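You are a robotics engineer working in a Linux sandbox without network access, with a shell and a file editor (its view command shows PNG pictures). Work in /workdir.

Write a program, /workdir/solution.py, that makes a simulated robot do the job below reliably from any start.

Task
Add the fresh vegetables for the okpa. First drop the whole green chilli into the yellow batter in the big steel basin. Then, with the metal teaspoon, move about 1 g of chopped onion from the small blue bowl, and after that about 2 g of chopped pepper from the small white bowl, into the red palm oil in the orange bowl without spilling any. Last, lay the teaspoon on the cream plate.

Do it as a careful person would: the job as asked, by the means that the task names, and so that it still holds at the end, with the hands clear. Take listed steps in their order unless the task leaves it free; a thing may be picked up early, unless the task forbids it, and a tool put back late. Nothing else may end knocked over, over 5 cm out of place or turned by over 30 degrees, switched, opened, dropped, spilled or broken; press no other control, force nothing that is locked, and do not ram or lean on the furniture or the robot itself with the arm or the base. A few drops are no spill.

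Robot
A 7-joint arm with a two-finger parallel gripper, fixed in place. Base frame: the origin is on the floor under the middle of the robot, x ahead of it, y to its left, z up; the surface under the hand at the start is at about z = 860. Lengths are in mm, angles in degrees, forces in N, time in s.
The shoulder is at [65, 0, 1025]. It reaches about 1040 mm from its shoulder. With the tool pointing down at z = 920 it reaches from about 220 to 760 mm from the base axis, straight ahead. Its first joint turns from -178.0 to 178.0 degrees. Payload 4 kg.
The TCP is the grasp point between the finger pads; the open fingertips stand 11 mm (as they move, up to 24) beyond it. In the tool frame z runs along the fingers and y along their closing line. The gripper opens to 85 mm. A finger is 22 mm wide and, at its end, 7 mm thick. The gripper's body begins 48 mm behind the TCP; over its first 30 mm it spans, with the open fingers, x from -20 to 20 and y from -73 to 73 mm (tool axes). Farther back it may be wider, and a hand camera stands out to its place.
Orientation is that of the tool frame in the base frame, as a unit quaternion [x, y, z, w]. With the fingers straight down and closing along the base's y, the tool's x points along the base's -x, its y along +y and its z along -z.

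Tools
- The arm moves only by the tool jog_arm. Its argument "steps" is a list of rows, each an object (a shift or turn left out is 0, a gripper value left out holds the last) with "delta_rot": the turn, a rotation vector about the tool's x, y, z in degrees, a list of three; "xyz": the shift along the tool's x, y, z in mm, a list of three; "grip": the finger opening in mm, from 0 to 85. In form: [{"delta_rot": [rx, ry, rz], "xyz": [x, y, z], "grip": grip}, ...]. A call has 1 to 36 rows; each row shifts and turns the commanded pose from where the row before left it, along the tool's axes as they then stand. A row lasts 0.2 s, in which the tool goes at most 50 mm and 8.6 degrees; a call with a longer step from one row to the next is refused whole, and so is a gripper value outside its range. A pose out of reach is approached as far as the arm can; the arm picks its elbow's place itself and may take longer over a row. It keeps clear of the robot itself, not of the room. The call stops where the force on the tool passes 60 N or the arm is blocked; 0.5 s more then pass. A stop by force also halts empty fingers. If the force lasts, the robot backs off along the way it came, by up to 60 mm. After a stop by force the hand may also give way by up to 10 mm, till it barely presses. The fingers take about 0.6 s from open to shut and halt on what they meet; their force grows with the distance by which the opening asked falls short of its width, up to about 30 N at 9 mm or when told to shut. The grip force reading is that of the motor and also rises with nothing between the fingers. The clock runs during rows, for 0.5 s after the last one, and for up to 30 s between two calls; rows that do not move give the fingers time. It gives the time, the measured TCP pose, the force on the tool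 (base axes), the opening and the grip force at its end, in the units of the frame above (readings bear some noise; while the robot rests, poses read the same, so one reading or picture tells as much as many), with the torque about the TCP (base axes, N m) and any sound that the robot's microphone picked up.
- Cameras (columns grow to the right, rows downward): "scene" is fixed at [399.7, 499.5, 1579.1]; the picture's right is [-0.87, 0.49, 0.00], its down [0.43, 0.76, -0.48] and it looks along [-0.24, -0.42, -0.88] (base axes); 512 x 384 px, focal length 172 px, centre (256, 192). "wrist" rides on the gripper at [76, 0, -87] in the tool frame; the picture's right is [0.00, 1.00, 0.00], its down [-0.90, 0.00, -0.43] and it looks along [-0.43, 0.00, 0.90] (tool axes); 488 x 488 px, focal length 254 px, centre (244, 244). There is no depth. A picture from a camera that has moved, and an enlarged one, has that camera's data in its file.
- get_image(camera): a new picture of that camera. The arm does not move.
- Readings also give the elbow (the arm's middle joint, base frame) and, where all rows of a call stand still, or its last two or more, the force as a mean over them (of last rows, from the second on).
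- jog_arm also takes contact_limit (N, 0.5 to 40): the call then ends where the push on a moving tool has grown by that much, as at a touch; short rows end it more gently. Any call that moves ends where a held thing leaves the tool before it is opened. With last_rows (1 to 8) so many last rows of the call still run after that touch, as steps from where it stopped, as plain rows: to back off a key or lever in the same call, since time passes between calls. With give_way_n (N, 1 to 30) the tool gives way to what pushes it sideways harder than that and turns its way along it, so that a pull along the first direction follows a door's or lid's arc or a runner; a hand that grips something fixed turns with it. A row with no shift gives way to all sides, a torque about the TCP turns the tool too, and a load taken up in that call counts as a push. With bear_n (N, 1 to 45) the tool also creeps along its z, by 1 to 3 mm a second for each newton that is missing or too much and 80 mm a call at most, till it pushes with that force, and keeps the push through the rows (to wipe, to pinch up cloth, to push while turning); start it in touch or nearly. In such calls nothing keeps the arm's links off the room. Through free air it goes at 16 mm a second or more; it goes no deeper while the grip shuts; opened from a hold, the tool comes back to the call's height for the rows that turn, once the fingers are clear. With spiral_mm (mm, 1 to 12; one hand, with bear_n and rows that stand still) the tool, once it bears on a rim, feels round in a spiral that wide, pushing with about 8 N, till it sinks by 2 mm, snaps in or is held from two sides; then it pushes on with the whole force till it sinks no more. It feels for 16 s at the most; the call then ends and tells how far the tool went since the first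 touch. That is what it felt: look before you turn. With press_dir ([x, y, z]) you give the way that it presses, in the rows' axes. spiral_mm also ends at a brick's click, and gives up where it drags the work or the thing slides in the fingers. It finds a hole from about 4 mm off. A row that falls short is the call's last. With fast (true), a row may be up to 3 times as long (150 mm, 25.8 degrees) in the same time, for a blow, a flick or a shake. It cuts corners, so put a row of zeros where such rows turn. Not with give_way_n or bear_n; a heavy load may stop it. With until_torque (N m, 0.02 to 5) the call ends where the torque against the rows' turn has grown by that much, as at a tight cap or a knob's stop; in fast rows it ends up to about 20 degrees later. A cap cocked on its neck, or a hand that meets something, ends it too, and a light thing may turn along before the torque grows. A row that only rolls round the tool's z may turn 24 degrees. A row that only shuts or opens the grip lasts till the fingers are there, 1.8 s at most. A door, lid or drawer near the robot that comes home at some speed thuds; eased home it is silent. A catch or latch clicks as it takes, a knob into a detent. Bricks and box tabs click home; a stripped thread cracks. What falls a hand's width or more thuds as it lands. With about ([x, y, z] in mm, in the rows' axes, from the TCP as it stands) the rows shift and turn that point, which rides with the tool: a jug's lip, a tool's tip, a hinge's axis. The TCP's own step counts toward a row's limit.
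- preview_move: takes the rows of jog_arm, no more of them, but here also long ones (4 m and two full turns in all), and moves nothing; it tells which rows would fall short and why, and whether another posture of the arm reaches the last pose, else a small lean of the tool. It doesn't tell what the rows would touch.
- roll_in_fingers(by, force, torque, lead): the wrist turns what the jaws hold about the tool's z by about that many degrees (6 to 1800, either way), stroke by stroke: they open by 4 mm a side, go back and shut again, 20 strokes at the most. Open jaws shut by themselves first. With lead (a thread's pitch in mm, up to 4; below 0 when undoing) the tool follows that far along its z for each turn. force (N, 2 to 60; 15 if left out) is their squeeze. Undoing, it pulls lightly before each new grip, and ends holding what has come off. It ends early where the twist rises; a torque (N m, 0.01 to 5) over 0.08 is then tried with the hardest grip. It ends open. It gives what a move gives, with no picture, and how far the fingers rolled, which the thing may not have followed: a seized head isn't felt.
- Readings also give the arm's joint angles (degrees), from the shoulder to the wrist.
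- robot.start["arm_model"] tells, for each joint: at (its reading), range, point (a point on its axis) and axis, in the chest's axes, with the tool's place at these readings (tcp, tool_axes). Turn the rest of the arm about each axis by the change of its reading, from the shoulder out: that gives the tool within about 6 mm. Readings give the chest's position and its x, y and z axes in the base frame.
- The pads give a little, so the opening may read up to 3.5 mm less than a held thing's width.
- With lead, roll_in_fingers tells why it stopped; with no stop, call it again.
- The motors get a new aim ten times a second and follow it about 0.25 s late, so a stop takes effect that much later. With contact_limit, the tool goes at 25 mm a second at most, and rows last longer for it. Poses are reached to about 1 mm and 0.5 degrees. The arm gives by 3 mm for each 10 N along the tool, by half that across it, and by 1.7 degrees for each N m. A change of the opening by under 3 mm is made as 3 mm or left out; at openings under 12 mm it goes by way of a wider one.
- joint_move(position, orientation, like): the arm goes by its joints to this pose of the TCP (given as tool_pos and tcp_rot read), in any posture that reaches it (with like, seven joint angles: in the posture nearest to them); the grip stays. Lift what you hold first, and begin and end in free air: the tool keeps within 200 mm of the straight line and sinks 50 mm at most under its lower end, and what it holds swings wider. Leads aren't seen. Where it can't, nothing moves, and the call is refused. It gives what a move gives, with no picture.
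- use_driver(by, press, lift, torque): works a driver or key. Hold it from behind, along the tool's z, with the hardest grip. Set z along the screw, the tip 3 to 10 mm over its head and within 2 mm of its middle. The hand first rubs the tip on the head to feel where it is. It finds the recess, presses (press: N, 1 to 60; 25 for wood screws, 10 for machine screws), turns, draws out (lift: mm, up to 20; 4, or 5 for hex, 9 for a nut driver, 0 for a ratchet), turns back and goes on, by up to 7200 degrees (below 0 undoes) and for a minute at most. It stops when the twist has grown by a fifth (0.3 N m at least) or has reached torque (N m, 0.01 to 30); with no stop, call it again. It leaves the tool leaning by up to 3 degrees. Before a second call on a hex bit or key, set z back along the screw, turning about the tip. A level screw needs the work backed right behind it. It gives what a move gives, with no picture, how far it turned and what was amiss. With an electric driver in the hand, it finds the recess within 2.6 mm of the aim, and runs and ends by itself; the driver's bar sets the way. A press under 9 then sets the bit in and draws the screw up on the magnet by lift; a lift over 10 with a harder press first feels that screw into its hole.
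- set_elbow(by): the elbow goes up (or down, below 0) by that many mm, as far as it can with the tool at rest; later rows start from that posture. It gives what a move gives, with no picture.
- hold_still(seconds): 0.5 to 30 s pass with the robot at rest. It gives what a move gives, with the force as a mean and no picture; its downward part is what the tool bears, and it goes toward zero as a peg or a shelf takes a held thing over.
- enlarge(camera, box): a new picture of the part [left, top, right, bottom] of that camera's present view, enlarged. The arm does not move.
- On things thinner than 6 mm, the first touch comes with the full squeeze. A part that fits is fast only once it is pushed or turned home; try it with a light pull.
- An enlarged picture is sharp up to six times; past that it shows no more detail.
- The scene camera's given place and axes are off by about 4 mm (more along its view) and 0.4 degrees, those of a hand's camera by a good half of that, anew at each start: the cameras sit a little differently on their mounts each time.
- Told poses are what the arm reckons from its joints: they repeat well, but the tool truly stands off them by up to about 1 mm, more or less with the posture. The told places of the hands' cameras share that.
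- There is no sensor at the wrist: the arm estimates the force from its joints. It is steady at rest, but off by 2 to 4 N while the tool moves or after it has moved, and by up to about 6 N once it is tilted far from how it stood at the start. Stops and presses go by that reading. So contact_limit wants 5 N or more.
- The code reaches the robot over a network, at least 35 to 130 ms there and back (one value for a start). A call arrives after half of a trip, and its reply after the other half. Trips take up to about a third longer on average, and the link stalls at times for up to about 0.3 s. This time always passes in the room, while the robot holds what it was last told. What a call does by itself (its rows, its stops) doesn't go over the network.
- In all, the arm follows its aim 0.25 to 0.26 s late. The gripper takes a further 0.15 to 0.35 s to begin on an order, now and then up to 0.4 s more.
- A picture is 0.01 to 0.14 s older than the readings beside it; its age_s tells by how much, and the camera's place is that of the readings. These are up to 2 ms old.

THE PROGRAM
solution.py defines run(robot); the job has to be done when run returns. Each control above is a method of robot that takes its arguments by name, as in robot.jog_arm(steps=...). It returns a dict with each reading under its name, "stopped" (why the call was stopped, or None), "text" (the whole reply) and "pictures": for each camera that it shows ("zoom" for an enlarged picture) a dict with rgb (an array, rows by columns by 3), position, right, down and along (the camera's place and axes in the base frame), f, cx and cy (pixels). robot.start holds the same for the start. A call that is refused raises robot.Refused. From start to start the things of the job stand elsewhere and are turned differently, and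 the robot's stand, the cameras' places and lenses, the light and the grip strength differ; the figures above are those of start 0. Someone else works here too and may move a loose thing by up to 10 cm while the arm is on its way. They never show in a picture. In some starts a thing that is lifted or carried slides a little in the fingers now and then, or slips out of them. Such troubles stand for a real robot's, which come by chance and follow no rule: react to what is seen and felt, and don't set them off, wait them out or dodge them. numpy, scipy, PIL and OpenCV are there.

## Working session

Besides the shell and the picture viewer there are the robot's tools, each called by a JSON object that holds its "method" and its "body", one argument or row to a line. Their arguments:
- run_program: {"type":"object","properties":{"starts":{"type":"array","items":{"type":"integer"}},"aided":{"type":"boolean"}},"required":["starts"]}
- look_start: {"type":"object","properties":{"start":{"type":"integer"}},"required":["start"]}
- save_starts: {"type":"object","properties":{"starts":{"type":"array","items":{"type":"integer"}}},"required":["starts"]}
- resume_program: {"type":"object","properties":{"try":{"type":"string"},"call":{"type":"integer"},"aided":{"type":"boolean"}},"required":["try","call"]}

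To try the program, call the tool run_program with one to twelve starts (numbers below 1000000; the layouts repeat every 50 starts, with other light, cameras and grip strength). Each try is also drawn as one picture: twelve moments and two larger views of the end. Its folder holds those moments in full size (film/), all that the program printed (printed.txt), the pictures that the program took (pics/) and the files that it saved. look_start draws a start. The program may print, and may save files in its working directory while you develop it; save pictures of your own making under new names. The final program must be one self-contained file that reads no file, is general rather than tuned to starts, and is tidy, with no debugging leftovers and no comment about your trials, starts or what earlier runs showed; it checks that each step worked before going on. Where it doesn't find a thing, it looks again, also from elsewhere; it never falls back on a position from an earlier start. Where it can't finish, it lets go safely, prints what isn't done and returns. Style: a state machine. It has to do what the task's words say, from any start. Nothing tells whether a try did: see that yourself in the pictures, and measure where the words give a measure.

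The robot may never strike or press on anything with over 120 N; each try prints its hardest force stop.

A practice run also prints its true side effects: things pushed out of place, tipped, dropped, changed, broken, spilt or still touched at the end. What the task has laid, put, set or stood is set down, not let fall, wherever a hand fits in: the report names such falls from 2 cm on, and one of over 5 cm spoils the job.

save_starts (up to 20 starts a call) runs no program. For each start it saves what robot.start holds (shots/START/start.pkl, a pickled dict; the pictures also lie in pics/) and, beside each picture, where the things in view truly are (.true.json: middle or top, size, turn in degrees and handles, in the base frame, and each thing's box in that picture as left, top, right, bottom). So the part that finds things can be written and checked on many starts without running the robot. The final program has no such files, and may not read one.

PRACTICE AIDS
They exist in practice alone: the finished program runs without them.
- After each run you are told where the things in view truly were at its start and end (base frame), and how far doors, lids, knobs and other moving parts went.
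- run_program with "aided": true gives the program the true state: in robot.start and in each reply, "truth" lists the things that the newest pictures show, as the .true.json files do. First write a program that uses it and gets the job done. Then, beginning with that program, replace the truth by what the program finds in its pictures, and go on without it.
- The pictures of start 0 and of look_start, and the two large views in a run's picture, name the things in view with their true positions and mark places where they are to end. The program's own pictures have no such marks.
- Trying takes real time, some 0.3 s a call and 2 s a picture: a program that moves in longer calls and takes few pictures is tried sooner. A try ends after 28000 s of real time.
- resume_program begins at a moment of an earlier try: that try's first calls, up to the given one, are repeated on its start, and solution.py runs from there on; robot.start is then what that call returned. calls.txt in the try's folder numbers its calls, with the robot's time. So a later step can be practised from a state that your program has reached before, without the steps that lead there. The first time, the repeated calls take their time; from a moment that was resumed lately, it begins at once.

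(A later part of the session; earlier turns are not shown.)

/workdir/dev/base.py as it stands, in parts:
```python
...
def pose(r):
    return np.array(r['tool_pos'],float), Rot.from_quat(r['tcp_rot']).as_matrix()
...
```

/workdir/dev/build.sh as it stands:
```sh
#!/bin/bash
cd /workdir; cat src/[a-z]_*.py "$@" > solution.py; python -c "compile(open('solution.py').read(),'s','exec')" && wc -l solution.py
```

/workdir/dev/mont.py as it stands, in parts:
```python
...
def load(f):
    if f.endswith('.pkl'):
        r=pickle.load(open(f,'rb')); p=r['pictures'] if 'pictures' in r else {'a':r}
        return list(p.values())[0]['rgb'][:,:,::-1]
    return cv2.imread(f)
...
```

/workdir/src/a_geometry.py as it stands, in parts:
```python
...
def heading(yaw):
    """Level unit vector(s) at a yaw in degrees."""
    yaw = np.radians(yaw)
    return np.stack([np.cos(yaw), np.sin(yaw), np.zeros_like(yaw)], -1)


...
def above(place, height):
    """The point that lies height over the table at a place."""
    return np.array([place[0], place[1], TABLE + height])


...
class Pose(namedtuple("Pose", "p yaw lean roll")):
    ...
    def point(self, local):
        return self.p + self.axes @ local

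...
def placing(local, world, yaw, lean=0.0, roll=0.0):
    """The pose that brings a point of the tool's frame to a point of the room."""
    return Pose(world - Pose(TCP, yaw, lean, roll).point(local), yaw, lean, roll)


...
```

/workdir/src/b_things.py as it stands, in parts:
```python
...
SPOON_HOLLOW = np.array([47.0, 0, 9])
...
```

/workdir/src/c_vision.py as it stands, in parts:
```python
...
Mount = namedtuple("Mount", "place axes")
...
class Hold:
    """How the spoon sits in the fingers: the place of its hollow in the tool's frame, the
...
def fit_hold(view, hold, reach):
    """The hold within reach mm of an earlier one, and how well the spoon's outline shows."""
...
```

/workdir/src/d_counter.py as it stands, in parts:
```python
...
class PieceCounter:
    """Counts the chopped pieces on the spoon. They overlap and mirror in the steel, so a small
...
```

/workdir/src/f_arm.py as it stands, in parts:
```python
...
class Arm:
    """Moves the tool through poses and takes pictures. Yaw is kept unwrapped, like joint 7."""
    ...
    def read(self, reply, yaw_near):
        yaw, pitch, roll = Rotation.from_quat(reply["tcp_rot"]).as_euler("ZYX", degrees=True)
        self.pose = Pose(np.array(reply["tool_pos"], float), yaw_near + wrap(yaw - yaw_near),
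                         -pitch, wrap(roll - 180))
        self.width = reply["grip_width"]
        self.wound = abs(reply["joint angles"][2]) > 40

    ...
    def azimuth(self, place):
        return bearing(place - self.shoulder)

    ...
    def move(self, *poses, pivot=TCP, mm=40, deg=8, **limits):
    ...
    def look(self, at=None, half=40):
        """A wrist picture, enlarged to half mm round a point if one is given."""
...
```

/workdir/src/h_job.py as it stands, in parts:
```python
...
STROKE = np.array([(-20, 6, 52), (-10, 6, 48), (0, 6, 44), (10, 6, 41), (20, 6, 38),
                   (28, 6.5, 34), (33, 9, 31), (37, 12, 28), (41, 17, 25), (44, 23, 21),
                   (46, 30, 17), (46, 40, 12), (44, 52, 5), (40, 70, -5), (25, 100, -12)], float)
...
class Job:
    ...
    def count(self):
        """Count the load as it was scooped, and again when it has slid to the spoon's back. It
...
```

```bash
cd /workdir && cat src/f_arm.py
```

```text
# ---------------------------------------------------------------- the arm

class Trouble(Exception):
    """A step did not go as it should."""


class NoWay(Trouble):
    """The arm has no clear way to do a step."""


class Missing(Trouble):
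    """A thing was sought from all sides and not found."""


FINGERTIP = np.array([0.0, 0, 24])
# Tall things stand only beyond this distance from the shoulder, and no higher than this.
NEAR_ZONE, TALL = 560, 262
ANYWHERE = object()
UPPER_ARM, FOREARM, WRIST_TO_TCP = 420.8, 314.4, 309.4

# Balls (x, y, z, radius in the tool's frame) that cover fingers, gripper, camera and wrist.
HAND = np.array(
    [(x, y, 17, 7) for x in (-5, 5) for y in (-6, 6)]
    + [(0, side * y, z, r) for side in (-1, 1)
       for y, z, r in ((8, 0, 13), (18, -22, 18), (35, -50, 22), (42, -75, 24))]
    + [(0, 0, -70, 30), (0, 0, -110, 45), (-52, 0, -105, 22), (82, 0, -100, 25),
       (55, 0, -125, 15), (65, 28, -165, 25), (65, -28, -165, 25), (0, 0, -170, 48),
       (0, 0, -240, 48), (0, 0, -310, 55)], float)


class Arm:
    """Moves the tool through poses and takes pictures. Yaw is kept unwrapped, like joint 7."""

    def __init__(self, robot):
        self.robot = robot
        start = robot.start
        self.shoulder = np.array(start["arm_model"]["point"][0]) * (1, 1, 0) \
            + start["chest position"]
        self.lens = start["pictures"]["wrist"]
        self.opening = start["grip_width"]
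        self.read(start, self.azimuth(np.array(start["tool_pos"])) + start["joint angles"][6])
        self.mount = fit_mount(self.lens, self.pose)

    def read(self, reply, yaw_near):
        yaw, pitch, roll = Rotation.from_quat(reply["tcp_rot"]).as_euler("ZYX", degrees=True)
        self.pose = Pose(np.array(reply["tool_pos"], float), yaw_near + wrap(yaw - yaw_near),
                         -pitch, wrap(roll - 180))
        self.width = reply["grip_width"]
        self.wound = abs(reply["joint angles"][2]) > 40

    @property
    def holding(self):
        return self.width > self.opening + 1.2

    def azimuth(self, place):
        return bearing(place - self.shoulder)

    def radius(self, place):
        return apart(place, self.shoulder)

    def yaw_at(self, place, yaw):
        """The yaw unwrapped so that joint 7 can give it at a place."""
        return self.azimuth(place) + wrap(yaw - self.azimuth(place))

    def rows(self, places, axes):
        """The rows of jog_arm that lead from here through the given places and axes."""
        places, axes = np.vstack([self.pose.p, places]), np.vstack([[self.pose.axes], axes])
        shifts = np.einsum("nji,nj->ni", axes[:-1], np.diff(places, axis=0))
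        turns = Rotation.from_matrix(axes[:-1].transpose(0, 2, 1) @ axes[1:]).as_rotvec(True)
        return [{"xyz": s.tolist(), "delta_rot": t.tolist()} for s, t in zip(shifts, turns)]

    def reaches(self, poses):
        rows = self.rows([pose.p for pose in poses], [pose.axes for pose in poses])
        try:
            return "would fall short" not in self.robot.preview_move(steps=rows[:36])
        except self.robot.Refused:
            return True

    def move(self, *poses, pivot=TCP, mm=40, deg=8, **limits):
        places, axes = sweep(self.pose, poses, pivot, mm, deg)
        yaws = np.unwrap(np.r_[self.pose.yaw, bearing(axes[:, :, 0])], period=360)
        for part in np.array_split(np.arange(len(places)), -(-len(places) // 36)):
            reply = self.robot.jog_arm(steps=self.rows(places[part], axes[part]), **limits)
            self.read(reply, (yaws[part[0]] + yaws[part[-1] + 1]) / 2)
            if reply["stopped"]:
                raise Trouble(reply["stopped"])
            if np.linalg.norm(self.pose.p - places[part[-1]]) > 12:
                raise NoWay("the arm fell short of its aim")

    def lower(self, pose):
        """Go gently down to the pose, or as far as the first touch."""
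        places, axes = sweep(self.pose, [pose], TCP, 5, 4)
        self.read(self.robot.jog_arm(steps=self.rows(places, axes), contact_limit=10), pose.yaw)

    def rest(self):
        self.read(self.robot.hold_still(seconds=1), self.pose.yaw)

    def grip(self, opening):
        self.opening = opening
        self.read(self.robot.jog_arm(steps=[{"grip": opening}] * 2), self.pose.yaw)

    def straighten(self):
        """Bring the elbow upright, from where every joint has room both ways."""
        azimuth = self.azimuth(self.pose.p)
        twist = np.clip(self.pose.yaw - azimuth, -90, 90)
        place = above(self.shoulder + 400 * heading(azimuth), max(self.pose.p[2] - TABLE, 220))
        goal = Pose(place, azimuth + twist, 10, 0)
        with suppress(Trouble):
            self.move(goal, mm=30)
        with suppress(self.robot.Refused):
            self.read(self.robot.joint_move(
                position=place.tolist(),
                orientation=Rotation.from_matrix(goal.axes).as_quat().tolist(),
                like=[float(x) for x in (azimuth, 10, 0, 90, 0, 70, twist)]), goal.yaw)

    def way_to(self, goal):
        """Poses that lead to the goal on an arc round the shoulder, within the near zone."""
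        a, b = (np.r_[self.azimuth(pose.p), self.radius(pose.p), pose.p[2], pose[1:]]
                for pose in (self.pose, goal))
        swing = abs(b[0] - a[0])
        marks = np.linspace(a, b, int(max(swing / 8, abs(b[3] - a[3]) / 45)) + 2)[1:]
        if swing > 12:
            marks[:-1, 1] = np.minimum(marks[:-1, 1], NEAR_ZONE)
        return [Pose(self.shoulder * (1, 1, 0) + radius * heading(azimuth) + z * UP, *angles)
                for azimuth, radius, z, *angles in marks]

    def reach_margin(self, places, axes):
        """Roughly how many degrees the joints have to spare along a path."""
        wrist = places - WRIST_TO_TCP * axes[:, :, 2] - self.shoulder
        span = np.linalg.norm(wrist, axis=1, keepdims=True)
        out = wrist / span
        up = UP - out * out[:, 2:]
        up /= np.linalg.norm(up, axis=1, keepdims=True)
        foot = (span ** 2 + UPPER_ARM ** 2 - FOREARM ** 2) / (2 * span)
        forearm = wrist - out * foot - up * np.sqrt(np.maximum(UPPER_ARM ** 2 - foot ** 2, 0))
        elbow = (span[:, 0] ** 2 - UPPER_ARM ** 2 - FOREARM ** 2) / (2 * UPPER_ARM * FOREARM)
        bend = (forearm * axes[:, :, 2]).sum(1) / np.linalg.norm(forearm, axis=1)
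        elbow, bend = np.degrees(np.arccos(np.clip([elbow, bend], -1, 1)))
        return np.min([(730 - span[:, 0]) / 2, 145 - elbow, 117 - bend,
                       (apart(wrist, TCP) - 120) / 12])

    def look(self, at=None, half=40):
        """A wrist picture, enlarged to half mm round a point if one is given."""
        if at is None:
            reply = self.robot.get_image(camera="wrist")
            return View(reply["pictures"]["wrist"], self.pose, self.mount)
        local = self.mount.axes @ ((at - self.pose.p) @ self.pose.axes - self.mount.place)
        size = np.array(self.lens["rgb"].shape[1::-1])
        half = int(np.clip(half * self.lens["f"] / local[2], 42, size.min() // 2))
        middle = (self.lens["cx"], self.lens["cy"]) + self.lens["f"] * local[:2] / local[2]
        u, v = (int(x) for x in np.clip(middle, half, size - half))
        reply = self.robot.enlarge(camera="wrist", box=[u - half, v - half, u + half, v + half])
        return View(reply["pictures"]["zoom"], self.pose, self.mount)

    def look_from_room(self):
        return View(self.robot.get_image(camera="scene")["pictures"]["scene"])


class Planner:
    """Picks, among ways of doing a step, one that the arm reaches and that touches nothing."""

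    def __init__(self, arm):
        self.arm = arm
        self.dishes = {}
        self.carry(None)

    def carry(self, hold):
        """Reckon with a spoon in the hand, or with none."""
        self.hold, self.balls = hold, HAND
        if hold is not None:
            self.balls = np.vstack([HAND, [(*hold.point(at), 4) for at in SPOON_HANDLE]])

    def gap(self, places, axes, target=None):
        """The least room that the hand has along a path, in mm. It has to keep from the table,
        from the dishes, and from the tall things that may stand behind its target."""
        centres = places[:, None] + np.einsum("nij,kj->nki", axes, self.balls[:, :3])
        height, size = centres[..., 2] - TABLE, self.balls[:, 3]
        gaps = [(height - size - 45)[:, self.balls[:, 2] < -90].min()]
        outermost = self.arm.radius(centres) + size
        if target is ANYWHERE:
            gaps.append(np.maximum(height - size - TALL, NEAR_ZONE + 0.3 * height - outermost).min())
        elif target is not None:
            gaps.append((self.arm.radius(target) + 130 + 0.4 * height - outermost).min())
        for dish, place in self.dishes.items():
            section = np.stack([apart(centres, place), height], -1)
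            wall = np.array(dish.wall, float)
            for a, b in zip(wall, wall[1:]):
                along = np.clip((section - a) @ (b - a) / ((b - a) @ (b - a)), 0, 1)
                off = np.linalg.norm(section - a - along[..., None] * (b - a), axis=-1)
                gaps.append((off - size).min())
        return min(gaps)

    def choose(self, options, target=None, pivot=TCP):
        """The best of the (cost, poses) options, the way to the first pose included."""
        arm, queue = self.arm, [(cost, False, k) for k, (cost, _) in enumerate(options)]
        while queue:
            queue.sort(reverse=True)
            cost, weighed, k = queue.pop()
            poses = options[k][1]
            way = arm.way_to(poses[0])
            if weighed:
                if arm.reaches(way + poses[1:]):
                    return poses
                continue
            work, way = sweep(poses[0], poses, pivot, 8, 4), sweep(arm.pose, way, TCP, 25, 8)
            reach, gap = arm.reach_margin(*work), self.gap(*work, target)
            if min(reach, gap) > 0:
                cost += (max(5 - reach, 0) + max(8 - gap, 0)
                         + max(2 - arm.reach_margin(*way), 0) + max(10 - self.gap(*way), 0))
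                queue.append((cost, True, k))
        raise NoWay("no clear way was found")

    def go(self, pose, mm=40):
        self.arm.move(*self.arm.way_to(pose), mm=mm)

    def face(self, place, yaws=None, distance=410):
        """Bring the wrist camera to that distance from a place, as nearly over it as it goes."""
        arm = self.arm
        azimuth = arm.azimuth(place)
        place = place - max(arm.radius(place) - 760, 0) * heading(azimuth)
        twist = arm.pose.yaw - arm.azimuth(arm.pose.p)
        lean, angles = 12, (-24, -12, 0, 8, 16, 24, 32, 40)
        if self.hold is not None:
            lean, angles = self.hold.lean + 12, (0, 8)
        if yaws is None:
            yaws = azimuth + np.arange(-150, 151, 30)
        sight = np.array([-0.21, 0, 0.98])
        options = [(abs(yaw - azimuth - twist) / 60 + abs(angle) / 8 + 40 * (1 - part),
                    [tipped(CAMERA + part * distance * sight, place, yaw, lean, azimuth, angle)])
                   for yaw in yaws for angle in angles for part in (1, 0.9, 0.8, 0.7)]
        self.go(self.choose(options, ANYWHERE)[0])
```

```bash
cd /workdir && cat src/g_finder.py src/d_counter.py; cat dev/hooks.py dev/harness.py dev/trace.py dev/res5.py dev/res8.py dev/story.sh; ls runs | tail -20
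```

```text
# ---------------------------------------------------------------- finding things

CLEAR_RIM, CLEAR_SPOON, CLEAR_HOLD, CLEAR_PROP = 0.6, 0.55, 0.5, 0.45


class Finder:
    """Keeps track of where things are, and seeks them when they are not there."""

    def __init__(self, arm, planner):
        self.arm, self.planner = arm, planner
        span = np.arange(-1140, 1141, 12)
        table = lattice(span, span, [TABLE])
        self.table = table[(arm.radius(table) > 150) & (arm.radius(table) < 1020)]
        room = arm.look_from_room()
        self.middle = np.median([arm.azimuth(dish_places([room], dish, self.table)[0][0])
                                 for dish in DISHES])
        self.lies = {}

    def views_of(self, places, distance, inward=0):
        """Whole and enlarged pictures from over those of the places that the arm gets to."""
        arm, views = self.arm, []
        twist = 90 * np.sign(arm.pose.yaw - arm.azimuth(arm.pose.p))
        for place in places:
            with suppress(NoWay):
                self.planner.face(place, [arm.azimuth(place) + twist], distance)
                views += [arm.look(), arm.look(place - inward * heading(arm.azimuth(place)), 200)]
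        return views

    def survey(self, offset=0):
        """Go over the whole table and note where the dishes stand."""
        arm = self.arm
        stops = self.middle + offset + np.array([-48, -16, 16, 48])
        if arm.azimuth(arm.pose.p) > self.middle:
            stops = stops[::-1]
        views = self.views_of([above(arm.shoulder + (520 + 4 * offset) * heading(stop), 0)
                               for stop in stops], 470, 150) + [arm.look_from_room()]
        for dish in DISHES:
            self.planner.dishes[dish] = find_dish(views, dish, self.table)[0]
        return views

    def outlooks(self, place):
        """Sets of pictures, from ever further afield, in which to seek a thing last seen there."""
        if place is not None:
            side = 90 * heading(self.arm.azimuth(place) + 90)
            yield self.views_of([place - side, place + side], 410)
        yield self.survey()
        yield self.survey(16)

    def guesses(self, thing, views):
        """The few likeliest places and yaws of the chilli or the spoon within the arm's reach."""
        limit = 900 if thing is Thing.CHILLI else 720
        within = self.table[self.arm.radius(self.table) < limit]
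        found = [find for view in views for find in
                 (find_chillies(view) if thing is Thing.CHILLI else find_spoons(view, within))]
        kept = []
        for _, place, yaw in sorted(found, key=lambda find: find[0]):
            if self.arm.radius(place) < limit and all(apart(place, at) > 30 for at, _ in kept):
                kept.append((place, yaw))
        return kept[:3]

    def candidates(self, thing):
        """Places and yaws that are worth a close look, beginning where the thing last lay."""
        place = None
        if thing in self.lies:
            place, yaw = self.lies[thing]
            yield place, yaw
        for views in self.outlooks(place):
            yield from self.guesses(thing, views)

    def dish_is_there(self, dish, view):
        """Whether the picture shows the dish about where it stood; its place is then updated."""
        place, quality = fit_rim(view, dish, self.planner.dishes[dish])
        if quality > CLEAR_RIM:
            self.planner.dishes[dish] = place
        return quality > CLEAR_RIM

    def seek_dish(self, dish):
        for views in self.outlooks(self.planner.dishes[dish]):
            place, quality = find_dish(views + [self.arm.look_from_room()], dish, self.table)
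            if quality > CLEAR_RIM:
                self.planner.dishes[dish] = place
                return
        raise Missing(f"the {dish.name} was not found")

    def chilli(self):
        """The chilli's place and yaw, seen from close by."""
        arm = self.arm
        for guess, _ in self.candidates(Thing.CHILLI):
            with suppress(NoWay):
                self.planner.face(guess)
                found = find_chillies(arm.look(guess, 170))
                for misfit, place, yaw in sorted(found, key=lambda find: find[0]):
                    if misfit < 0.7 and arm.radius(place) < 900:
                        self.lies[Thing.CHILLI] = place, yaw
                        return place, yaw
        raise Missing("the chilli was not found")

    def spoon_lies_near(self, guess, yaw):
        """Whether a close look shows the spoon flat on the table there; its lie is then noted."""
        with suppress(NoWay):
            yaw = self.arm.yaw_at(guess, yaw)
            self.planner.face(guess, [yaw])
            place, yaw, _, quality = fit_spoon(self.arm.look(guess, 90), guess, yaw, 12)
            if quality > CLEAR_SPOON and all(apart(place, middle) > dish.wall[0][0]
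                                             for dish, middle in self.planner.dishes.items()):
                self.lies[Thing.SPOON] = place, yaw
                return True
        return False

    def spoon(self):
        """The metal spoon's place and yaw on the table, seen from close by."""
        if any(self.spoon_lies_near(*guess) for guess in self.candidates(Thing.SPOON)):
            return self.lies[Thing.SPOON]
        raise Missing("the teaspoon was not found")

    def propped_spoon(self):
        """The place, yaw and pitch of a fallen spoon, if it has come to rest on a dish."""
        place, yaw = self.lies[Thing.SPOON]
        if self.spoon_lies_near(place, yaw):
            return None
        for side in 80 * heading(self.arm.azimuth(place) + np.array([90, 0])):
            views = self.views_of([place - side, place + side], 350)
            for dish in DISHES:
                any(self.dish_is_there(dish, view) for view in views[::2])
            if any(self.spoon_lies_near(*guess) for guess in self.guesses(Thing.SPOON, views)):
                return None
            q, quality = find_propped_spoon(views[1::2], place, self.planner.dishes)
            if quality > CLEAR_PROP and (q[2] > TABLE + 2.5 or abs(q[4]) > 4):
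                return q[:3], q[3], q[4]
        return None


# ---------------------------------------------------------------- counting pieces

class PieceCounter:
    """Counts the chopped pieces on the spoon. They overlap and mirror in the steel, so a small
    convolutional net turns a plan of the spoon's hollow into a map of their density."""

    # Kernel size, channels in and out, and stride. Each kernel's weights end with its bias.
    LAYERS = ((5, 4, 12, 2), (3, 12, 20, 2), (3, 20, 20, 1), (3, 20, 20, 2), (3, 20, 20, 1),
              (3, 20, 16, 1), (1, 16, 1, 1))
    # Ellipses over the hollow, the tip and the neck: place along the spoon and half axes.
    PARTS = ((48, 25.5, 17.5), (70, 9.5, 13), (26, 6.5, 9))
    FRONT_ROWS = 6

    def __init__(self):
        numbers = np.frombuffer(base64.b85decode("".join(WEIGHTS.split())), np.int8)
        ends = np.cumsum([(size * size * ins + 1) * outs for size, ins, outs, _ in self.LAYERS])
        self.weights = [step * part.reshape(-1, layer[2]) for step, part, layer
                        in zip(WEIGHT_STEPS, np.split(numbers, ends), self.LAYERS)]
        self.plan = lattice(np.arange(80.875, 21, -0.25), np.arange(19.875, -20, -0.25),
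                            [SPOON_HOLLOW[2]]).reshape(240, 160, 3)
        along, across, _ = cv2.split(cv2.resize(self.plan, (80, 120)))
        self.mask = ramp(np.min([np.hypot((along - at) / a, across / b)
                                 for at, a, b in self.PARTS], 0), 1.06, 0.98)

    def density(self, plan):
        red, green, blue = cv2.split(np.log(plan.astype(np.float32) + 12))
        light = 0.6 * red + 0.2 * green + 0.2 * blue
        x = np.dstack([np.tanh(7 * (light - cv2.GaussianBlur(light, (0, 0), 2.5))),
                       1.5 * (light - np.average(light, weights=self.mask)),
                       1.5 * (red - green), 2 * (blue - green)]) * self.mask[..., None]
        for weights, (size, ins, outs, stride) in zip(self.weights, self.LAYERS):
            padded = np.pad(x, ((size // 2,), (size // 2,), (0,)))
            patches = sliding_window_view(padded, (size, size, ins))[::stride, ::stride]
            y = patches.reshape(*patches.shape[:2], -1) @ weights[:-1] + weights[-1]
            y = np.maximum(y, 0) if outs > 1 else y
            x = x + y if (ins, stride) == (outs, 1) else y
        return x

    def count(self, view, hold):
        """How many pieces are on the spoon, and how many of them on its front."""
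        smooth, maps = cv2.GaussianBlur(view.rgb, (0, 0), 0.6), []
        for shift, side in lattice((-1, 0, 1), (-1, 1)):
            local = self.plan * (1, side, 1) + (shift, shift, 0) - SPOON_HOLLOW
            points = view.pose.p + (hold.hollow + local @ hold.axes.T) @ view.pose.axes.T
            maps.append(self.density(cv2.resize(view.sample(smooth, points), (80, 120))))
        density = np.mean(maps, 0)
        return density.sum(), density[:self.FRONT_ROWS].sum()


# ================= dev hooks
import pickle as _pk, time as _time
_LOG=open('log.txt','w')
def log(*a): print(*a,file=_LOG,flush=True)
class _Spy:
    def __init__(s,robot):
        s._r=robot; s.start=robot.start; s.Refused=robot.Refused; s.n=0; s.truth={}; s.last=robot.start; s.tag=''; s._t(robot.start)
    def _t(s,r):
        for t in r.get('truth') or []: s.truth[t['name']]=t
    def jog_arm(s,**k):
        r=s._r.jog_arm(**k); s.n+=1; s.last=r
        y,p,ro=Rotation.from_quat(r['tcp_rot']).as_euler('ZYX',degrees=True)
        log('  #%d t%.1f rows %d'%(s.n,r['t'],len(k['steps'])),np.round(r['tool_pos']).astype(int),'%d %d %d'%(y,-p,wrap(ro-180)),'F',np.round(r['contact_force']).astype(int),'w',r['grip_width'],'j',np.round(r['joint angles']).astype(int)[[0,1,2,6]],r['stopped'] or '',[x for x in r if 'reach' in x or 'sound' in x or 'heard' in x] or '')
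        return r
    def joint_move(s,**k):
        r=s._r.joint_move(**k); s.n+=1; s.last=r; log('  #%d joint_move t%.1f'%(s.n,r['t']),np.round(r['joint angles']).astype(int),r['stopped']); return r
    def hold_still(s,**k):
        r=s._r.hold_still(**k); s.n+=1; s.last=r; return r
    def preview_move(s,**k):
        r=s._r.preview_move(**k); s.n+=1
        if 'would fall short' in r: log('  #%d preview short'%s.n)
        return r
    def _pic(s,r):
        s.n+=1; s._t(r); pic=dict(list(r['pictures'].values())[0]); pic.pop('rgb')
        _pk.dump(dict(pic=pic,truth=r.get('truth'),p=s.last['tool_pos'],q=s.last['tcp_rot'],tag=s.tag),open('v%03d.pkl'%s.n,'wb'))
        log('  #%d picture'%s.n); return r
    def get_image(s,**k): return s._pic(s._r.get_image(**k))
    def enlarge(s,**k): return s._pic(s._r.enlarge(**k))
    def __getattr__(s,n): return getattr(s._r,n)
import glob as _g
def make_job(robot,START,RUN,CALL,YAW,hold):
    global SPY
    SPY=_Spy(robot); np.set_printoptions(suppress=True,linewidth=150)
    j=Job.__new__(Job); a=j.arm=Arm.__new__(Arm); a.robot=SPY; a.opening=0; st=_pk.load(open('/workdir/shots/%d/start.pkl'%START,'rb'))
    a.shoulder=np.array(st["arm_model"]["point"][0])*(1,1,0)+st["chest position"]; a.lens=st["pictures"]["wrist"]; a.mount=Mount(*_pk.load(open('/workdir/runs/'+RUN+'/mount.pkl','rb'))); a.read(robot.start,YAW)
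    _A=globals()['Arm']; globals()['Arm']=lambda r:a; Job.__init__(j,SPY); globals()['Arm']=_A
    T={}
    for n in range(1,CALL+1):
        try: d=_pk.load(open('/workdir/runs/%s/v%03d.pkl'%(RUN,n),'rb'))
        except OSError: continue
        for t in d['truth'] or []: T[t['name']]=t
    for d in DISHES: j.planner.dishes[d]=above(T[d.name]['centre'],0)
    j.chilli_added=True; j.held=Thing.SPOON; j.hold_clear=True; j.planner.carry(Hold(hold)); j.source=BLUE_BOWL; j.yaw=YAW
    return j
_Job=Job
def _wrapfn(name,fmt):
    f=globals()[name]
    def g(*a,**k):
        r=f(*a,**k); log('    '+name,fmt(r,a)); return r
    globals()[name]=g
def _holdfmt(r,a):
    h,q=r; t=SPY.truth.get('teaspoon'); pose=a[0].pose; o=pose.point(h.point(np.array([0,0,7.])))
    ax=pose.axes@h.axes
    return '#%d %s q%.2f depth %.0f | err %s pitch %.0f/%s'%(SPY.n,np.round(h.values).astype(int),q,h.pinch[2],t and np.round((o-t['centre'])@pose.axes).astype(int),np.degrees(np.arcsin(-ax[2,0])),t and t['tilt'])
_wrapfn('fit_hold',_holdfmt)
_dit=Finder.dish_is_there
def _dit2(s,dish,view):
    p,q=fit_rim(view,dish,s.planner.dishes[dish]); t=SPY.truth.get(dish.name)
    log('    rim',dish.name,'%.2f'%q,t and np.round(p-t['centre'],1)[:2]); return _dit(s,dish,view)
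Finder.dish_is_there=_dit2
for _s in State:
    _n=_s.name.lower()
    if hasattr(Job,_n):
        def _mk(n,f):
            def g(s):
                log(n.upper(),'load',s.load,{k:round(float(v),1) for k,v in s.added.items()}); SPY.tag=n; return f(s)
            return g
        setattr(Job,_n,_mk(_n,getattr(Job,_n)))
def run(robot):
    global SPY
    SPY=_Spy(robot); np.set_printoptions(suppress=True); j=Job(SPY); _pk.dump(tuple(j.arm.mount),open('mount.pkl','wb')); j.run()
_wrapfn('fit_spoon',lambda r,a:'r%.0f q%.2f'%r[2:]+(' err %s tilt %s'%(np.round(r[0]-SPY.truth['teaspoon']['centre'],1),SPY.truth['teaspoon']['tilt']) if 'teaspoon' in SPY.truth else ''))
_wrapfn('find_propped_spoon',lambda r,a:'%s q%.2f'%(None if r[0] is None else r[0].round(),r[1])+(' true %s %s %s'%tuple(SPY.truth['teaspoon'][k] for k in ('centre','yaw','tilt')) if 'teaspoon' in SPY.truth else ''))

_pos=Job.pieces_on_spoon
def _pos2(s):
    r=_pos(s); log('    pieces #%d'%SPY.n,np.round(r,2),s.planner.hold.values.round(2).tolist()); return r
Job.pieces_on_spoon=_pos2
import pickle as _pk
OFF,MM,DEG,ROWS=-2,7,4,99
def run(robot):
    a=Arm.__new__(Arm); a.robot=robot; a.opening=0
    a.shoulder=np.array([65.,0,1025]); a.read(robot.start,-16)
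    a.mount=Mount(*_pk.load(open('/workdir/runs/044_start2/mount.pkl','rb')))
    a.lens=_pk.load(open('/workdir/shots/2/start.pkl','rb'))["pictures"]["wrist"]
    hold=Hold([54.62259095,-0.22375596,30.75813915,13.10763677,0.51869853,3.21488723]); bowl=np.array([431.18016083,361.06490927,860.])
    yaw=a.azimuth(bowl)-60
    s=STROKE.copy(); s[:,0]+=OFF*np.interp(s[:,1],(6,9,52,70),(0,1,1,0))
    start=-2; pitch=np.interp(start+4,STROKE[:6,0],STROKE[:6,2])
    way=[(start+2,6,pitch+4),*s[s[:,0]>start+4]]
    poses=[placing(hold.tip,above(bowl+al*heading(yaw),h),yaw,hold.lean-pi) for al,h,pi in way]
    places,axes=sweep(a.pose,poses,hold.tip,MM,DEG)
    keep=[k for k in range(len(places)) if k<12 or k%2 or k==len(places)-1]; places,axes=places[keep],axes[keep]
    rep=robot.jog_arm(steps=a.rows(places[:ROWS],axes[:ROWS])); a.read(rep,yaw)
    v=a.look(); hold,q=fit_hold(v,hold,9)
    print(OFF,len(places),'pieces %.1f'%PieceCounter().count(a.look(a.pose.point(hold.point(SPOON_HOLLOW+(4,0,0))),38),hold)[0],hold.values.round(1),(fit_rim(v,WHITE_BOWL,bowl)[0]-bowl).round(1))
S0=STROKE.copy()
def variant(off):
    s=S0.copy(); s[:,0]+=off*np.interp(s[:,1],(6,9,52,70),(0,1,1,0)); return s
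def trial(j,D,stroke,yaws,start=-2,mm=7,deg=4):
    a=j.arm
    pitch=np.interp(start+4,stroke[:6,0],stroke[:6,2])
    way=[(10,110,0),(10,75,0),(start-8,58,pitch+12),(start-8,24,pitch+10),(start+2,6,pitch+4),*stroke[stroke[:,0]>min(start+4,24)],*SETTLE]
    w=None
    while not w: w=j.approach(D,[way],lambda y:abs(wrap(y-yaws))/5)
    b0=j.planner.dishes[D]; h0=j.planner.hold.values
    j.steer(D,w[:2]); j.steer(D,w[2:-3],mm=mm,deg=deg)
    v=a.look(); j.follow_spoon(v); hold=j.planner.hold; b1,q=fit_rim(v,D,b0); yaw=j.yaw
    n=j.counter.count(a.look(a.pose.point(hold.point(SPOON_HOLLOW+(4,0,0))),38),hold)
    k=SPY.n
    if n[0]>.5:
        j.steer(D,[(5,69,0),(-15,42,30),(-20,40,48),(-20,48,62),(-10,90,40),(15,115,0)],mm=20,deg=6)
    return '#%d yaw %4d n %4.1f bowl %4.1f dlean %4.1f'%(k,yaw,n[0],(b1-b0)@heading(yaw),hold.values[3]-h0[3])
def run(robot):
    j=make_job(robot,2,'044_start2',159,-55,[54.25,-0.34,30.44,12.8,0.17,1.21]); out={}
    for k in range(36):
        off=(1,0,-2)[k%3]
        try: out.setdefault(off,[]).append(trial(j,WHITE_BOWL,variant(off),(-15,94,-55,130)[k%4]))
        except Trouble as t: print(t); j.recover()
    for o,v in out.items(): print(o); print('\n'.join(v))
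#!/bin/bash
grep -E "^[A-Z]|pieces|stopped" runs/$1/log.txt | sed -E 's/ load .*//; s/^ +pieces (#[0-9]+) \[ *([-0-9.]+) +([-0-9.]+) *\].*/\1=\2\/\3/; s/^ +(#[0-9]+).*(stopped[^;]{0,50}).*/[\1 \2]/' | tr '\n' ' ' | sed 's/ SCOOP/\nSCOOP/g'; echo
064_start2
065_start2
066_start2
067_start2
068_start2
069_start2
070_start2
071_start2
072_start2
073_start2
074_start2
075_start2
076_start2
077_start2
078_start2
079_start2
080_start2
081_start2
082_start2
083_start2
```

```bash
cd /workdir && cat src/c_vision.py
```

```text
# ---------------------------------------------------------------- seeing

CAMERA = np.array([76.0, 0, -87])
Mount = namedtuple("Mount", "place axes")


def edge_tensor(rgb):
    """Each pixel's edge direction as a vector at twice its angle, of length 1 if it is clear."""
    image = cv2.GaussianBlur(np.sqrt(rgb.astype(np.float32) + 6), (0, 0), 0.8)
    image -= 0.5 * cv2.GaussianBlur(image, (0, 0), 4)
    gx, gy = (cv2.Sobel(image, -1, *order) / 8 for order in ((1, 0), (0, 1)))
    xx, yy, xy = (gx * gx).mean(-1), (gy * gy).mean(-1), (gx * gy).mean(-1)
    weight = np.sqrt((xx + yy) / (xx + yy + 0.03)) / (xx + yy + 0.003)
    return np.dstack([yy - xx, -2 * xy]) * weight[..., None]


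class View:
    """A picture with its camera's geometry. That of the wrist camera follows from the tool's
    pose and the camera's mount, and the hand hides the foot of its picture."""

    def __init__(self, picture, pose=None, mount=None):
        self.rgb = np.ascontiguousarray(picture["rgb"])
        self.f = picture["f"]
        self.centre = np.array([picture["cx"], picture["cy"]])
        self.size = np.array(self.rgb.shape[1::-1], float)
        self.pose = pose
        if pose is None:
            self.eye = np.array(picture["position"], float)
            self.axes = np.array([picture[key] for key in ("right", "down", "along")], float)
        else:
            self.eye, self.axes = pose.point(mount.place), mount.axes @ pose.axes.T
            self.size[1] = min(self.size[1], self.centre[1] + 0.1 * self.f)
        smooth = cv2.GaussianBlur(self.rgb.astype(np.float32), (0, 0), 0.7)
        self.hsv = cv2.cvtColor(smooth, cv2.COLOR_RGB2HSV)
        self.tensors = {}

    def pixels(self, points):
        local = (points - self.eye) @ self.axes.T
        return self.centre + self.f * local[..., :2] / np.maximum(local[..., 2:], 1e-3)

    def rays(self, pixels):
        rays = np.c_[pixels - self.centre, np.full(len(pixels), self.f)] @ self.axes
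        return rays / np.linalg.norm(rays, axis=1, keepdims=True)

    def sees(self, points):
        pixels = self.pixels(points)
        return np.all((pixels > 1) & (pixels < self.size - 1), -1)

    def scale(self, point):
        """Pixels to the mm at a point."""
        return self.f / np.linalg.norm(point - self.eye)

    def sample(self, image, points):
        grid = (self.pixels(points) - 0.5).astype(np.float32)
        return np.concatenate([cv2.remap(image, grid[i:i + 30000], None, cv2.INTER_LINEAR)
                               for i in range(0, len(grid), 30000)])

    def tinted(self, tint):
        hue, saturation, value = np.moveaxis(self.hsv, -1, 0)
        return (ramp(abs(wrap(hue - tint.hue)), 1.3 * tint.spread, 0.7 * tint.spread)
                * ramp(saturation, tint.saturation - 0.07, tint.saturation + 0.07)
                * ramp(value, 15, 35))

    def edges(self, points, ways, blur):
        """How well an edge runs through each point along its way, from -1 to 1."""
        blur = max(0.7, round(blur, 1))
        if blur not in self.tensors:
            self.tensors[blur] = cv2.GaussianBlur(edge_tensor(self.rgb), (0, 0), blur)
        way = self.pixels(points + ways) - self.pixels(points)
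        dx, dy = way[..., 0], way[..., 1]
        tensor = self.sample(self.tensors[blur], points)
        return ((tensor[..., 0] * (dx * dx - dy * dy) + tensor[..., 1] * 2 * dx * dy)
                / (dx * dx + dy * dy + 1e-9))


def climb(score, start, steps):
    """The nearby parameters at which score, which takes them in rows, is highest."""
    simplex = start + np.vstack([0 * np.array(steps), np.diag(steps)])
    best = minimize(lambda q: -score(q[None])[0], start, method="Nelder-Mead",
                    options=dict(initial_simplex=simplex, xatol=0.03, fatol=1e-4))
    return best.x, -best.fun


def fit_mount(picture, pose):
    """The wrist camera's place and axes on the tool, by the faces of the wide open fingers."""
    view = View(picture)
    corners = np.array([(11, 44.4, -26), (11, 44.4, 8.3), (11, 49.3, 8.3), (11, 49.3, -26)])
    sides = np.roll(corners, -1, 0) - corners
    points = np.vstack([corners + part * sides for part in np.linspace(0.15, 0.85, 8)])
    ways = np.tile(np.sign(sides), (8, 1))
    points, ways = (np.vstack([part, part * (1, -1, 1)]) for part in (points, ways))

    def score(q, blur):
        seen = view.eye + (points - q[:, None]) @ pose.axes.T
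        return view.edges(seen, ways @ pose.axes.T, blur).mean(1)

    span = np.arange(-6, 6.1, 0.6)
    tries = CAMERA + lattice(span, span, 1.5 * span)
    place, quality = climb(lambda q: score(q, 0.7), tries[np.argmax(score(tries, 1))], (0.5,) * 3)
    return Mount(place if quality > 0.5 else CAMERA, view.axes @ pose.axes)


def dish_likeness(view, dish, places):
    """How much the colours at each place look like the dish, and how much of it is in view."""
    (rim, top), (fill, level) = dish.wall[-1], dish.fill
    radii, heights = np.array(dish.wall).T
    side = 0.86 * rim
    rings = (circle(side, np.interp(side, radii, heights), 16),
             np.vstack([circle(0.75 * fill, level, 10), circle(0.35 * fill, level, 4)]),
             circle(rim + 12, top, 16))
    rings = [places[:, None] + ring for ring in rings]
    seen = [view.sees(ring) for ring in rings]
    value = np.ascontiguousarray(view.hsv[..., 2])
    ground = np.where(seen[2], view.sample(value, rings[2]), np.inf)
    ground = np.sort(ground, 1)[np.arange(len(places)), seen[2].sum(1) // 3][:, None]

    def share(tint, k):
        if tint is PALE:
            dull = ramp(view.hsv[..., 1], 0.42, 0.3)
            match = ramp(view.sample(value, rings[k]) / (ground + 3), 1.25, 1.8) \
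                * view.sample(dull, rings[k])
        else:
            match = view.sample(view.tinted(tint), rings[k])
        return (match * seen[k]).sum(1) / np.maximum(seen[k].sum(1), 1)

    likeness = (share(dish.wall_tint, 0) * np.sqrt(share(dish.fill_tint, 1))
                * (1 - share(dish.wall_tint, 2)))
    return likeness, np.min([part.mean(1) for part in seen], 0)


def dish_places(views, dish, places, count=1):
    """The places that look most like the dish in all the views together, with their scores."""
    total, weight = np.zeros(len(places)), np.full(len(places), 0.1)
    for view in views:
        near = view.sees(places + 20 * UP)
        if near.any():
            likeness, seen = dish_likeness(view, dish, places[near])
            total[near] += likeness * seen ** 2
            weight[near] += seen ** 2
    score, found = total / weight, []
    for _ in range(count):
        best = np.argmax(score)
        found.append((places[best], score[best]))
        score = np.where(apart(places, places[best]) < 100, 0, score)
    return found


def fit_rim(view, dish, place):
    """The dish's place from the edge of its rim, and how well that edge shows."""
    rim, top = dish.wall[-1]
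    spokes = circle(1, 0, 120)
    spokes = spokes[view.sees(place + top * UP + rim * spokes)]
    if len(spokes) < 50:
        return place, 0.0
    ways = np.cross(UP, spokes)

    def score(q, blur):
        points = (place + top * UP + (q * (1, 1, 0))[:, None]
                  + (rim + np.clip(q[:, 2], -2.5, 2.5))[:, None, None] * spokes)
        return view.edges(points, ways, blur * view.scale(place)).mean(1)

    span = np.linspace(-0.3, 0.3, 25) * rim
    tries = lattice(span, span, (-1.5, 1))
    q = tries[np.argmax(score(tries, rim / 57))]
    q, quality = climb(lambda q: score(q, 0.5), q, (1, 1, 1))
    return place + q * (1, 1, 0), quality


def find_dish(views, dish, places):
    """The dish's place by its colours and its rim, and how well the rim shows."""
    fits = [(likeness, *fit_rim(view, dish, place))
            for place, likeness in dish_places(views, dish, places, 2) for view in views]
    return max(fits, key=lambda fit: fit[0] + fit[2])[1:]


def find_chillies(view):
    """Each green patch of the chilli's shape, as (misfit, place, yaw)."""
    mask = (view.tinted(GREEN) > 0.3).astype(np.uint8)
    mask = cv2.morphologyEx(mask, cv2.MORPH_CLOSE, np.ones((3, 3)))
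    count, labels, stats, _ = cv2.connectedComponentsWithStats(mask)
    found = []
    for label in range(1, count):
        if stats[label, cv2.CC_STAT_AREA] < 12:
            continue
        rays = view.rays(np.argwhere(labels == label)[:, ::-1] + 0.5)
        if rays[:, 2].max() > -0.3:
            continue
        points = view.eye + rays * (TABLE + CHILLI_HEIGHT - view.eye[2]) / rays[:, 2:]
        spread, axes = np.linalg.eigh(np.cov(points[:, :2].T))
        width, length = 3.5 * np.sqrt(np.maximum(spread, 1e-3))
        hue = np.median(view.hsv[labels == label, 0])
        misfit = np.linalg.norm([np.log(length / 61) / 0.35, np.log(width / 16) / 0.7,
                                 (hue - 99) / 25])
        if misfit < 1:
            found.append((misfit, above(points.mean(0), 0), bearing(axes[:, 1])))
    return found


def spoon_score(view, outline, origins, axes, blur):
    """How well the spoon's outline shows, for each of its poses."""
    points, ways = (np.einsum("nij,kj->nki", axes, part) for part in outline)
    return view.edges(origins[:, None] + points, ways, blur * view.scale(origins[0])).mean(1)


def spoon_guesses(view, places, count):
    """Places and yaws, in the area of the given places, where the spoon may lie."""
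    places = places[view.sees(places)]
    if not len(places):
        return []
    cell = 2.0
    xs, ys = (np.arange(low - 80, high + 80, cell)
              for low, high in zip(places.min(0)[:2], places.max(0)[:2]))
    ground = lattice(xs, ys, [places[0, 2] + 9]).reshape(len(xs), len(ys), 3)
    plan, seen = view.sample(view.rgb, ground), view.sees(ground)
    light = np.log(plan.min(-1).astype(np.float32) + 20)
    shine = np.clip(light - cv2.GaussianBlur(light, (0, 0), 9), -0.3, 0.3)
    layers = np.dstack([cv2.GaussianBlur(edge_tensor(plan), (0, 0), 0.7), shine])
    layers = cv2.split(layers * cv2.erode(seen.astype(np.float32), np.ones((7, 7)))[..., None])
    points, ways = spoon_outline(2)
    flanks = points + 7 * np.sign(points) * (0, 1, 0)
    best, yaws = np.full(seen.shape, -1.0), np.zeros(seen.shape)
    for yaw in np.arange(0, 360, 5.0):
        edge, flank, middle = (tuple(np.rint(p @ turn(yaw).T / cell + 40).astype(int).T[:2])
                               for p in (points, flanks, points * (1, 0.4, 1)))
        twice = heading(2 * (90 - yaw - bearing(ways)))
        stamp = np.zeros((81, 81, 3), np.float32)
        np.add.at(stamp, edge, twice)
        np.add.at(stamp, flank, -0.5 * twice)
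        np.add.at(stamp, middle, (0, 0, 0.5))
        score = sum(cv2.filter2D(layer, -1, part) for layer, part in zip(layers, cv2.split(stamp)))
        yaws[score > best] = yaw
        best = np.maximum(best, score)
    guesses = []
    for _ in range(count):
        at = np.unravel_index(np.argmax(best), best.shape)
        guesses.append((ground[at] - 9 * UP, yaws[at]))
        best[apart(ground, ground[at]) < 15] = -1
    return guesses


def fit_spoon(view, place, yaw, span=4):
    """The lying spoon's place, yaw and roll near a guess, and how well its outline shows."""
    outline = spoon_outline(2)

    def score(q, blur):
        return spoon_score(view, outline, place + q[:, :3] * (1, 1, 0),
                           turn(yaw + q[:, 2], 0, q[:, 3]), blur) - (q[:, 3] / 40) ** 4

    shifts = np.arange(-span, span + 0.1, 1.0)
    tries = lattice(shifts, shifts, np.arange(-6, 6.1, 1.0), (-10, 0, 10))
    scores = np.concatenate([score(part, 0.5) for part in np.array_split(tries, len(shifts))])
    q, quality = max((climb(lambda q: score(q, 0.3), q, (0.7, 0.7, 0.7, 6))
                      for q in tries[np.argsort(-scores)[:3]]), key=lambda fit: fit[1])
    return place + q[:3] * (1, 1, 0), yaw + q[2], q[3], quality


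def find_spoons(view, places):
    """Each metal spoon that may lie at one of the places, as (misfit, place, yaw)."""
    found = []
    for guess in spoon_guesses(view, places, 4):
        place, yaw, _, quality = fit_spoon(view, *guess)
        spine = place + (SPOON_EDGE * (1, 0, 1)) @ turn(yaw).T
        plastic = view.sample(view.tinted(PINK), spine[None]).mean() > 0.5
        if quality > 0.48 and not plastic:
            found.append((1 - quality, place, yaw))
    return found


def find_propped_spoon(views, place, dishes):
    """The spoon in, on or against a dish near a place, as its place, yaw, pitch and roll in one
    row, and how well it shows. Its handle counts most, for its hollow may be buried."""
    points, ways = spoon_outline(1.5)
    kept = (points[:, 0] < 25) | (np.arange(len(points)) % 3 == 0)
    outline = points[kept], ways[kept]

    def score(q, blur):
        axes = turn(*q[:, 3:].T)
        return np.mean([spoon_score(view, outline, q[:, :3], axes, blur) for view in views], 0)

    span = np.arange(-112, 113, 3.5)
    places, tries = above(place, 0) + lattice(span, span, [0]), []
    for yaw in range(0, 360 * bool(views), 4):
        heights, pitches = resting(places, yaw, dishes)
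        q = np.c_[places + np.outer(heights, UP), np.full(len(places), yaw), pitches, 0 * pitches]
        q = q[heights > 2]
        if len(q):
            scores = score(q, 1.4)
            tries += [(scores[k], *q[k]) for k in np.argsort(-scores)[:3]]
    fits = [climb(lambda q: score(q, 0.4) - (q[:, 5] / 60) ** 2, np.array(q), (1, 1, 3, 1, 2, 8))
            for _, *q in sorted(tries)[-16:]]
    return max(fits, key=lambda fit: fit[1], default=(None, 0))


class Hold:
    """How the spoon sits in the fingers: the place of its hollow in the tool's frame, the
    tool's lean at which it lies level, its skew and its roll. Rows of these give many holds."""

    def __init__(self, values):
        self.values = np.asarray(values, float)
        self.hollow, self.lean, skew, self.roll = self.values[..., :3], *self.values.T[3:]
        self.axes = np.swapaxes(turn(0, -self.lean, 180), -1, -2) @ turn(skew, 0, self.roll)
        self.tip = self.point(SPOON_TIP)

    def point(self, local):
        return self.hollow + self.axes @ (local - SPOON_HOLLOW)

    @property
    def pinch(self):
        """Where the handle passes between the pads, in the tool's frame."""
        back, front = self.point(SPOON_HANDLE[2]), self.point(SPOON_HANDLE[3])
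        return back + (front - back) * back[..., :1] / (back - front)[..., :1]


def fit_hold(view, hold, reach):
    """The hold within reach mm of an earlier one, and how well the spoon's outline shows."""
    outline = spoon_outline(1.5)

    def score(q, blur):
        holds = Hold(q)
        origins = view.pose.p + holds.point(TCP) @ view.pose.axes.T
        side, depth = holds.pinch.T[1:]
        change = (((q - hold.values) / (3, 6, 4, 3, 6, 20)) ** 2).sum(1)
        doubt = ((side / 2) ** 2 + ((depth - 15) / 7) ** 4 + (q[:, 4] / 8) ** 2
                 + 2 * change / (1 + change))
        return spoon_score(view, outline, origins, view.pose.axes @ holds.axes, blur) - doubt / 50

    x, y, z, lean, _, roll = hold.values
    tries = lattice(x + np.arange(-reach, reach + 1, 1.5), y + np.arange(-3, 4, 1.5),
                    z + np.arange(-reach, reach + 1, 3), lean + np.arange(-reach, reach + 1, 3))
    tries = np.c_[tries, -np.degrees(tries[:, 1] / tries[:, 0]), np.full(len(tries), roll)]
    tries = tries[abs(Hold(tries).pinch[:, 2] - 14) < 10]
    tries = [hold.values, *tries[np.argsort(-score(tries, 0.8))[:3]]]
    fits = [climb(lambda q: score(q, 0.3), q, (0.7, 0.7, 2, 2, 1, 8)) for q in tries]
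    q, quality = max(fits, key=lambda fit: fit[1])
    return Hold(q), quality
```

```bash
cd /workdir && cat > dev/res5.py <<'EOF'
import pickle as _pk, os as _os
MM,DEG=14,8
def run(robot):
    rng=np.random.default_rng(int.from_bytes(_os.urandom(4),'little'))
    a=Arm.__new__(Arm); a.robot=robot; a.opening=0
    a.shoulder=np.array([65.,0,1025]); a.read(robot.start,-16)
    a.mount=Mount(*_pk.load(open('/workdir/runs/044_start2/mount.pkl','rb')))
    a.lens=_pk.load(open('/workdir/shots/2/start.pkl','rb'))["pictures"]["wrist"]
    hold=Hold([54.62259095,-0.22375596,30.75813915,13.10763677,0.51869853,3.21488723]); bowl=np.array([431.18016083,361.06490927,860.])
    yaw=a.azimuth(bowl)-60
    bowl[:2]+=rng.uniform(-.4,.4,2)
    start=-2; pitch=np.interp(start+4,STROKE[:6,0],STROKE[:6,2])
    way=[(start+2,6,pitch+4),*STROKE[STROKE[:,0]>start+4]]
    poses=[placing(hold.tip,above(bowl+al*heading(yaw),h),yaw,hold.lean-pi) for al,h,pi in way]
    a.move(*poses,pivot=hold.tip,mm=MM,deg=DEG)
    v=a.look(); hold,q=fit_hold(v,hold,9)
    print('pieces %.1f'%PieceCounter().count(a.look(a.pose.point(hold.point(SPOON_HOLLOW+(4,0,0))),38),hold)[0])
EOF
dev/build.sh dev/res5.py
```

```text
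1663 solution.py
```

{"method": "resume_program", "body": {
  "try": "044_start2",
  "call": 164
}}

```text
start 2: the program ran to its end; ended at 266 s after 3 calls; force stops 0; side effects: spilled 2 ml, and the words allow no drop; teaspoon is still touched; something was spilt; picture: runs/084_start2/film.png
truly, at the start (base frame, mm): chilli pepper middle [297.0, 407.0, 866.0], turned -172.0 degrees; steel basin middle [627.0, 643.0, 910.0], turned -146.0 degrees; teaspoon middle [387.0, 86.0, 867.0], turned -168.0 degrees; blue bowl middle [184.0, 634.0, 884.0], turned 24.0 degrees; orange bowl middle [559.0, 219.0, 893.0], turned -45.0 degrees; white bowl middle [431.0, 361.0, 884.0], turned -45.0 degrees; cream plate middle [678.0, -37.0, 879.0], turned -57.0 degrees
truly, at the end (base frame, mm): steel basin middle [627.0, 643.0, 910.0], turned -146.0 degrees; teaspoon middle [388.0, 372.0, 946.0], turned -15.0 degrees; blue bowl middle [186.0, 634.0, 884.0], turned 24.0 degrees; orange bowl middle [559.0, 219.0, 893.0], turned -45.0 degrees; white bowl middle [432.0, 361.0, 884.0], turned -45.0 degrees; cream plate middle [678.0, -37.0, 879.0], turned -57.0 degrees; small green bowl middle [311.0, 750.0, 878.0], turned -45.0 degrees
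pieces 6.8
```

{"method": "resume_program", "body": {
  "try": "044_start2",
  "call": 164
}}

```text
start 2: the program ran to its end; ended at 267 s after 3 calls; force stops 0; side effects: spilled 2 ml, and the words allow no drop; teaspoon is still touched; something was spilt; picture: runs/085_start2/film.png
truly, at the start (base frame, mm): chilli pepper middle [297.0, 407.0, 866.0], turned -172.0 degrees; steel basin middle [627.0, 643.0, 910.0], turned -146.0 degrees; teaspoon middle [387.0, 86.0, 867.0], turned -168.0 degrees; blue bowl middle [184.0, 634.0, 884.0], turned 24.0 degrees; orange bowl middle [559.0, 219.0, 893.0], turned -45.0 degrees; white bowl middle [431.0, 361.0, 884.0], turned -45.0 degrees; cream plate middle [678.0, -37.0, 879.0], turned -57.0 degrees
truly, at the end (base frame, mm): steel basin middle [627.0, 643.0, 910.0], turned -146.0 degrees; teaspoon middle [387.0, 373.0, 944.0], turned -15.0 degrees; blue bowl middle [186.0, 634.0, 884.0], turned 24.0 degrees; orange bowl middle [559.0, 219.0, 893.0], turned -45.0 degrees; white bowl middle [431.0, 361.0, 884.0], turned -45.0 degrees; cream plate middle [678.0, -37.0, 879.0], turned -57.0 degrees; small green bowl middle [311.0, 750.0, 878.0], turned -45.0 degrees
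pieces 8.8
```

{"method": "resume_program", "body": {
  "try": "044_start2",
  "call": 164
}}

```text
start 2: the program ran to its end; ended at 266 s after 3 calls; force stops 0; side effects: spilled 2 ml, and the words allow no drop; teaspoon is still touched; something was spilt; picture: runs/086_start2/film.png
truly, at the start (base frame, mm): chilli pepper middle [297.0, 407.0, 866.0], turned -172.0 degrees; steel basin middle [627.0, 643.0, 910.0], turned -146.0 degrees; teaspoon middle [387.0, 86.0, 867.0], turned -168.0 degrees; blue bowl middle [184.0, 634.0, 884.0], turned 24.0 degrees; orange bowl middle [559.0, 219.0, 893.0], turned -45.0 degrees; white bowl middle [431.0, 361.0, 884.0], turned -45.0 degrees; cream plate middle [678.0, -37.0, 879.0], turned -57.0 degrees
truly, at the end (base frame, mm): steel basin middle [627.0, 643.0, 910.0], turned -146.0 degrees; teaspoon middle [389.0, 373.0, 945.0], turned -16.0 degrees; blue bowl middle [186.0, 634.0, 884.0], turned 24.0 degrees; orange bowl middle [559.0, 219.0, 893.0], turned -45.0 degrees; white bowl middle [431.0, 361.0, 884.0], turned -45.0 degrees; cream plate middle [678.0, -37.0, 879.0], turned -57.0 degrees; small green bowl middle [311.0, 750.0, 878.0], turned -45.0 degrees
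pieces 8.4
```

{"method": "resume_program", "body": {
  "try": "044_start2",
  "call": 164
}}

```text
start 2: the program ran to its end; ended at 267 s after 3 calls; force stops 0; side effects: spilled 2 ml, and the words allow no drop; teaspoon is still touched; something was spilt; picture: runs/087_start2/film.png
truly, at the start (base frame, mm): chilli pepper middle [297.0, 407.0, 866.0], turned -172.0 degrees; steel basin middle [627.0, 643.0, 910.0], turned -146.0 degrees; teaspoon middle [387.0, 86.0, 867.0], turned -168.0 degrees; blue bowl middle [184.0, 634.0, 884.0], turned 24.0 degrees; orange bowl middle [559.0, 219.0, 893.0], turned -45.0 degrees; white bowl middle [431.0, 361.0, 884.0], turned -45.0 degrees; cream plate middle [678.0, -37.0, 879.0], turned -57.0 degrees
truly, at the end (base frame, mm): steel basin middle [627.0, 643.0, 910.0], turned -146.0 degrees; teaspoon middle [388.0, 372.0, 944.0], turned -15.0 degrees; blue bowl middle [186.0, 634.0, 884.0], turned 24.0 degrees; orange bowl middle [559.0, 219.0, 893.0], turned -45.0 degrees; white bowl middle [432.0, 361.0, 884.0], turned -45.0 degrees; cream plate middle [678.0, -37.0, 879.0], turned -57.0 degrees; small green bowl middle [311.0, 750.0, 878.0], turned -45.0 degrees
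pieces 8.5
```

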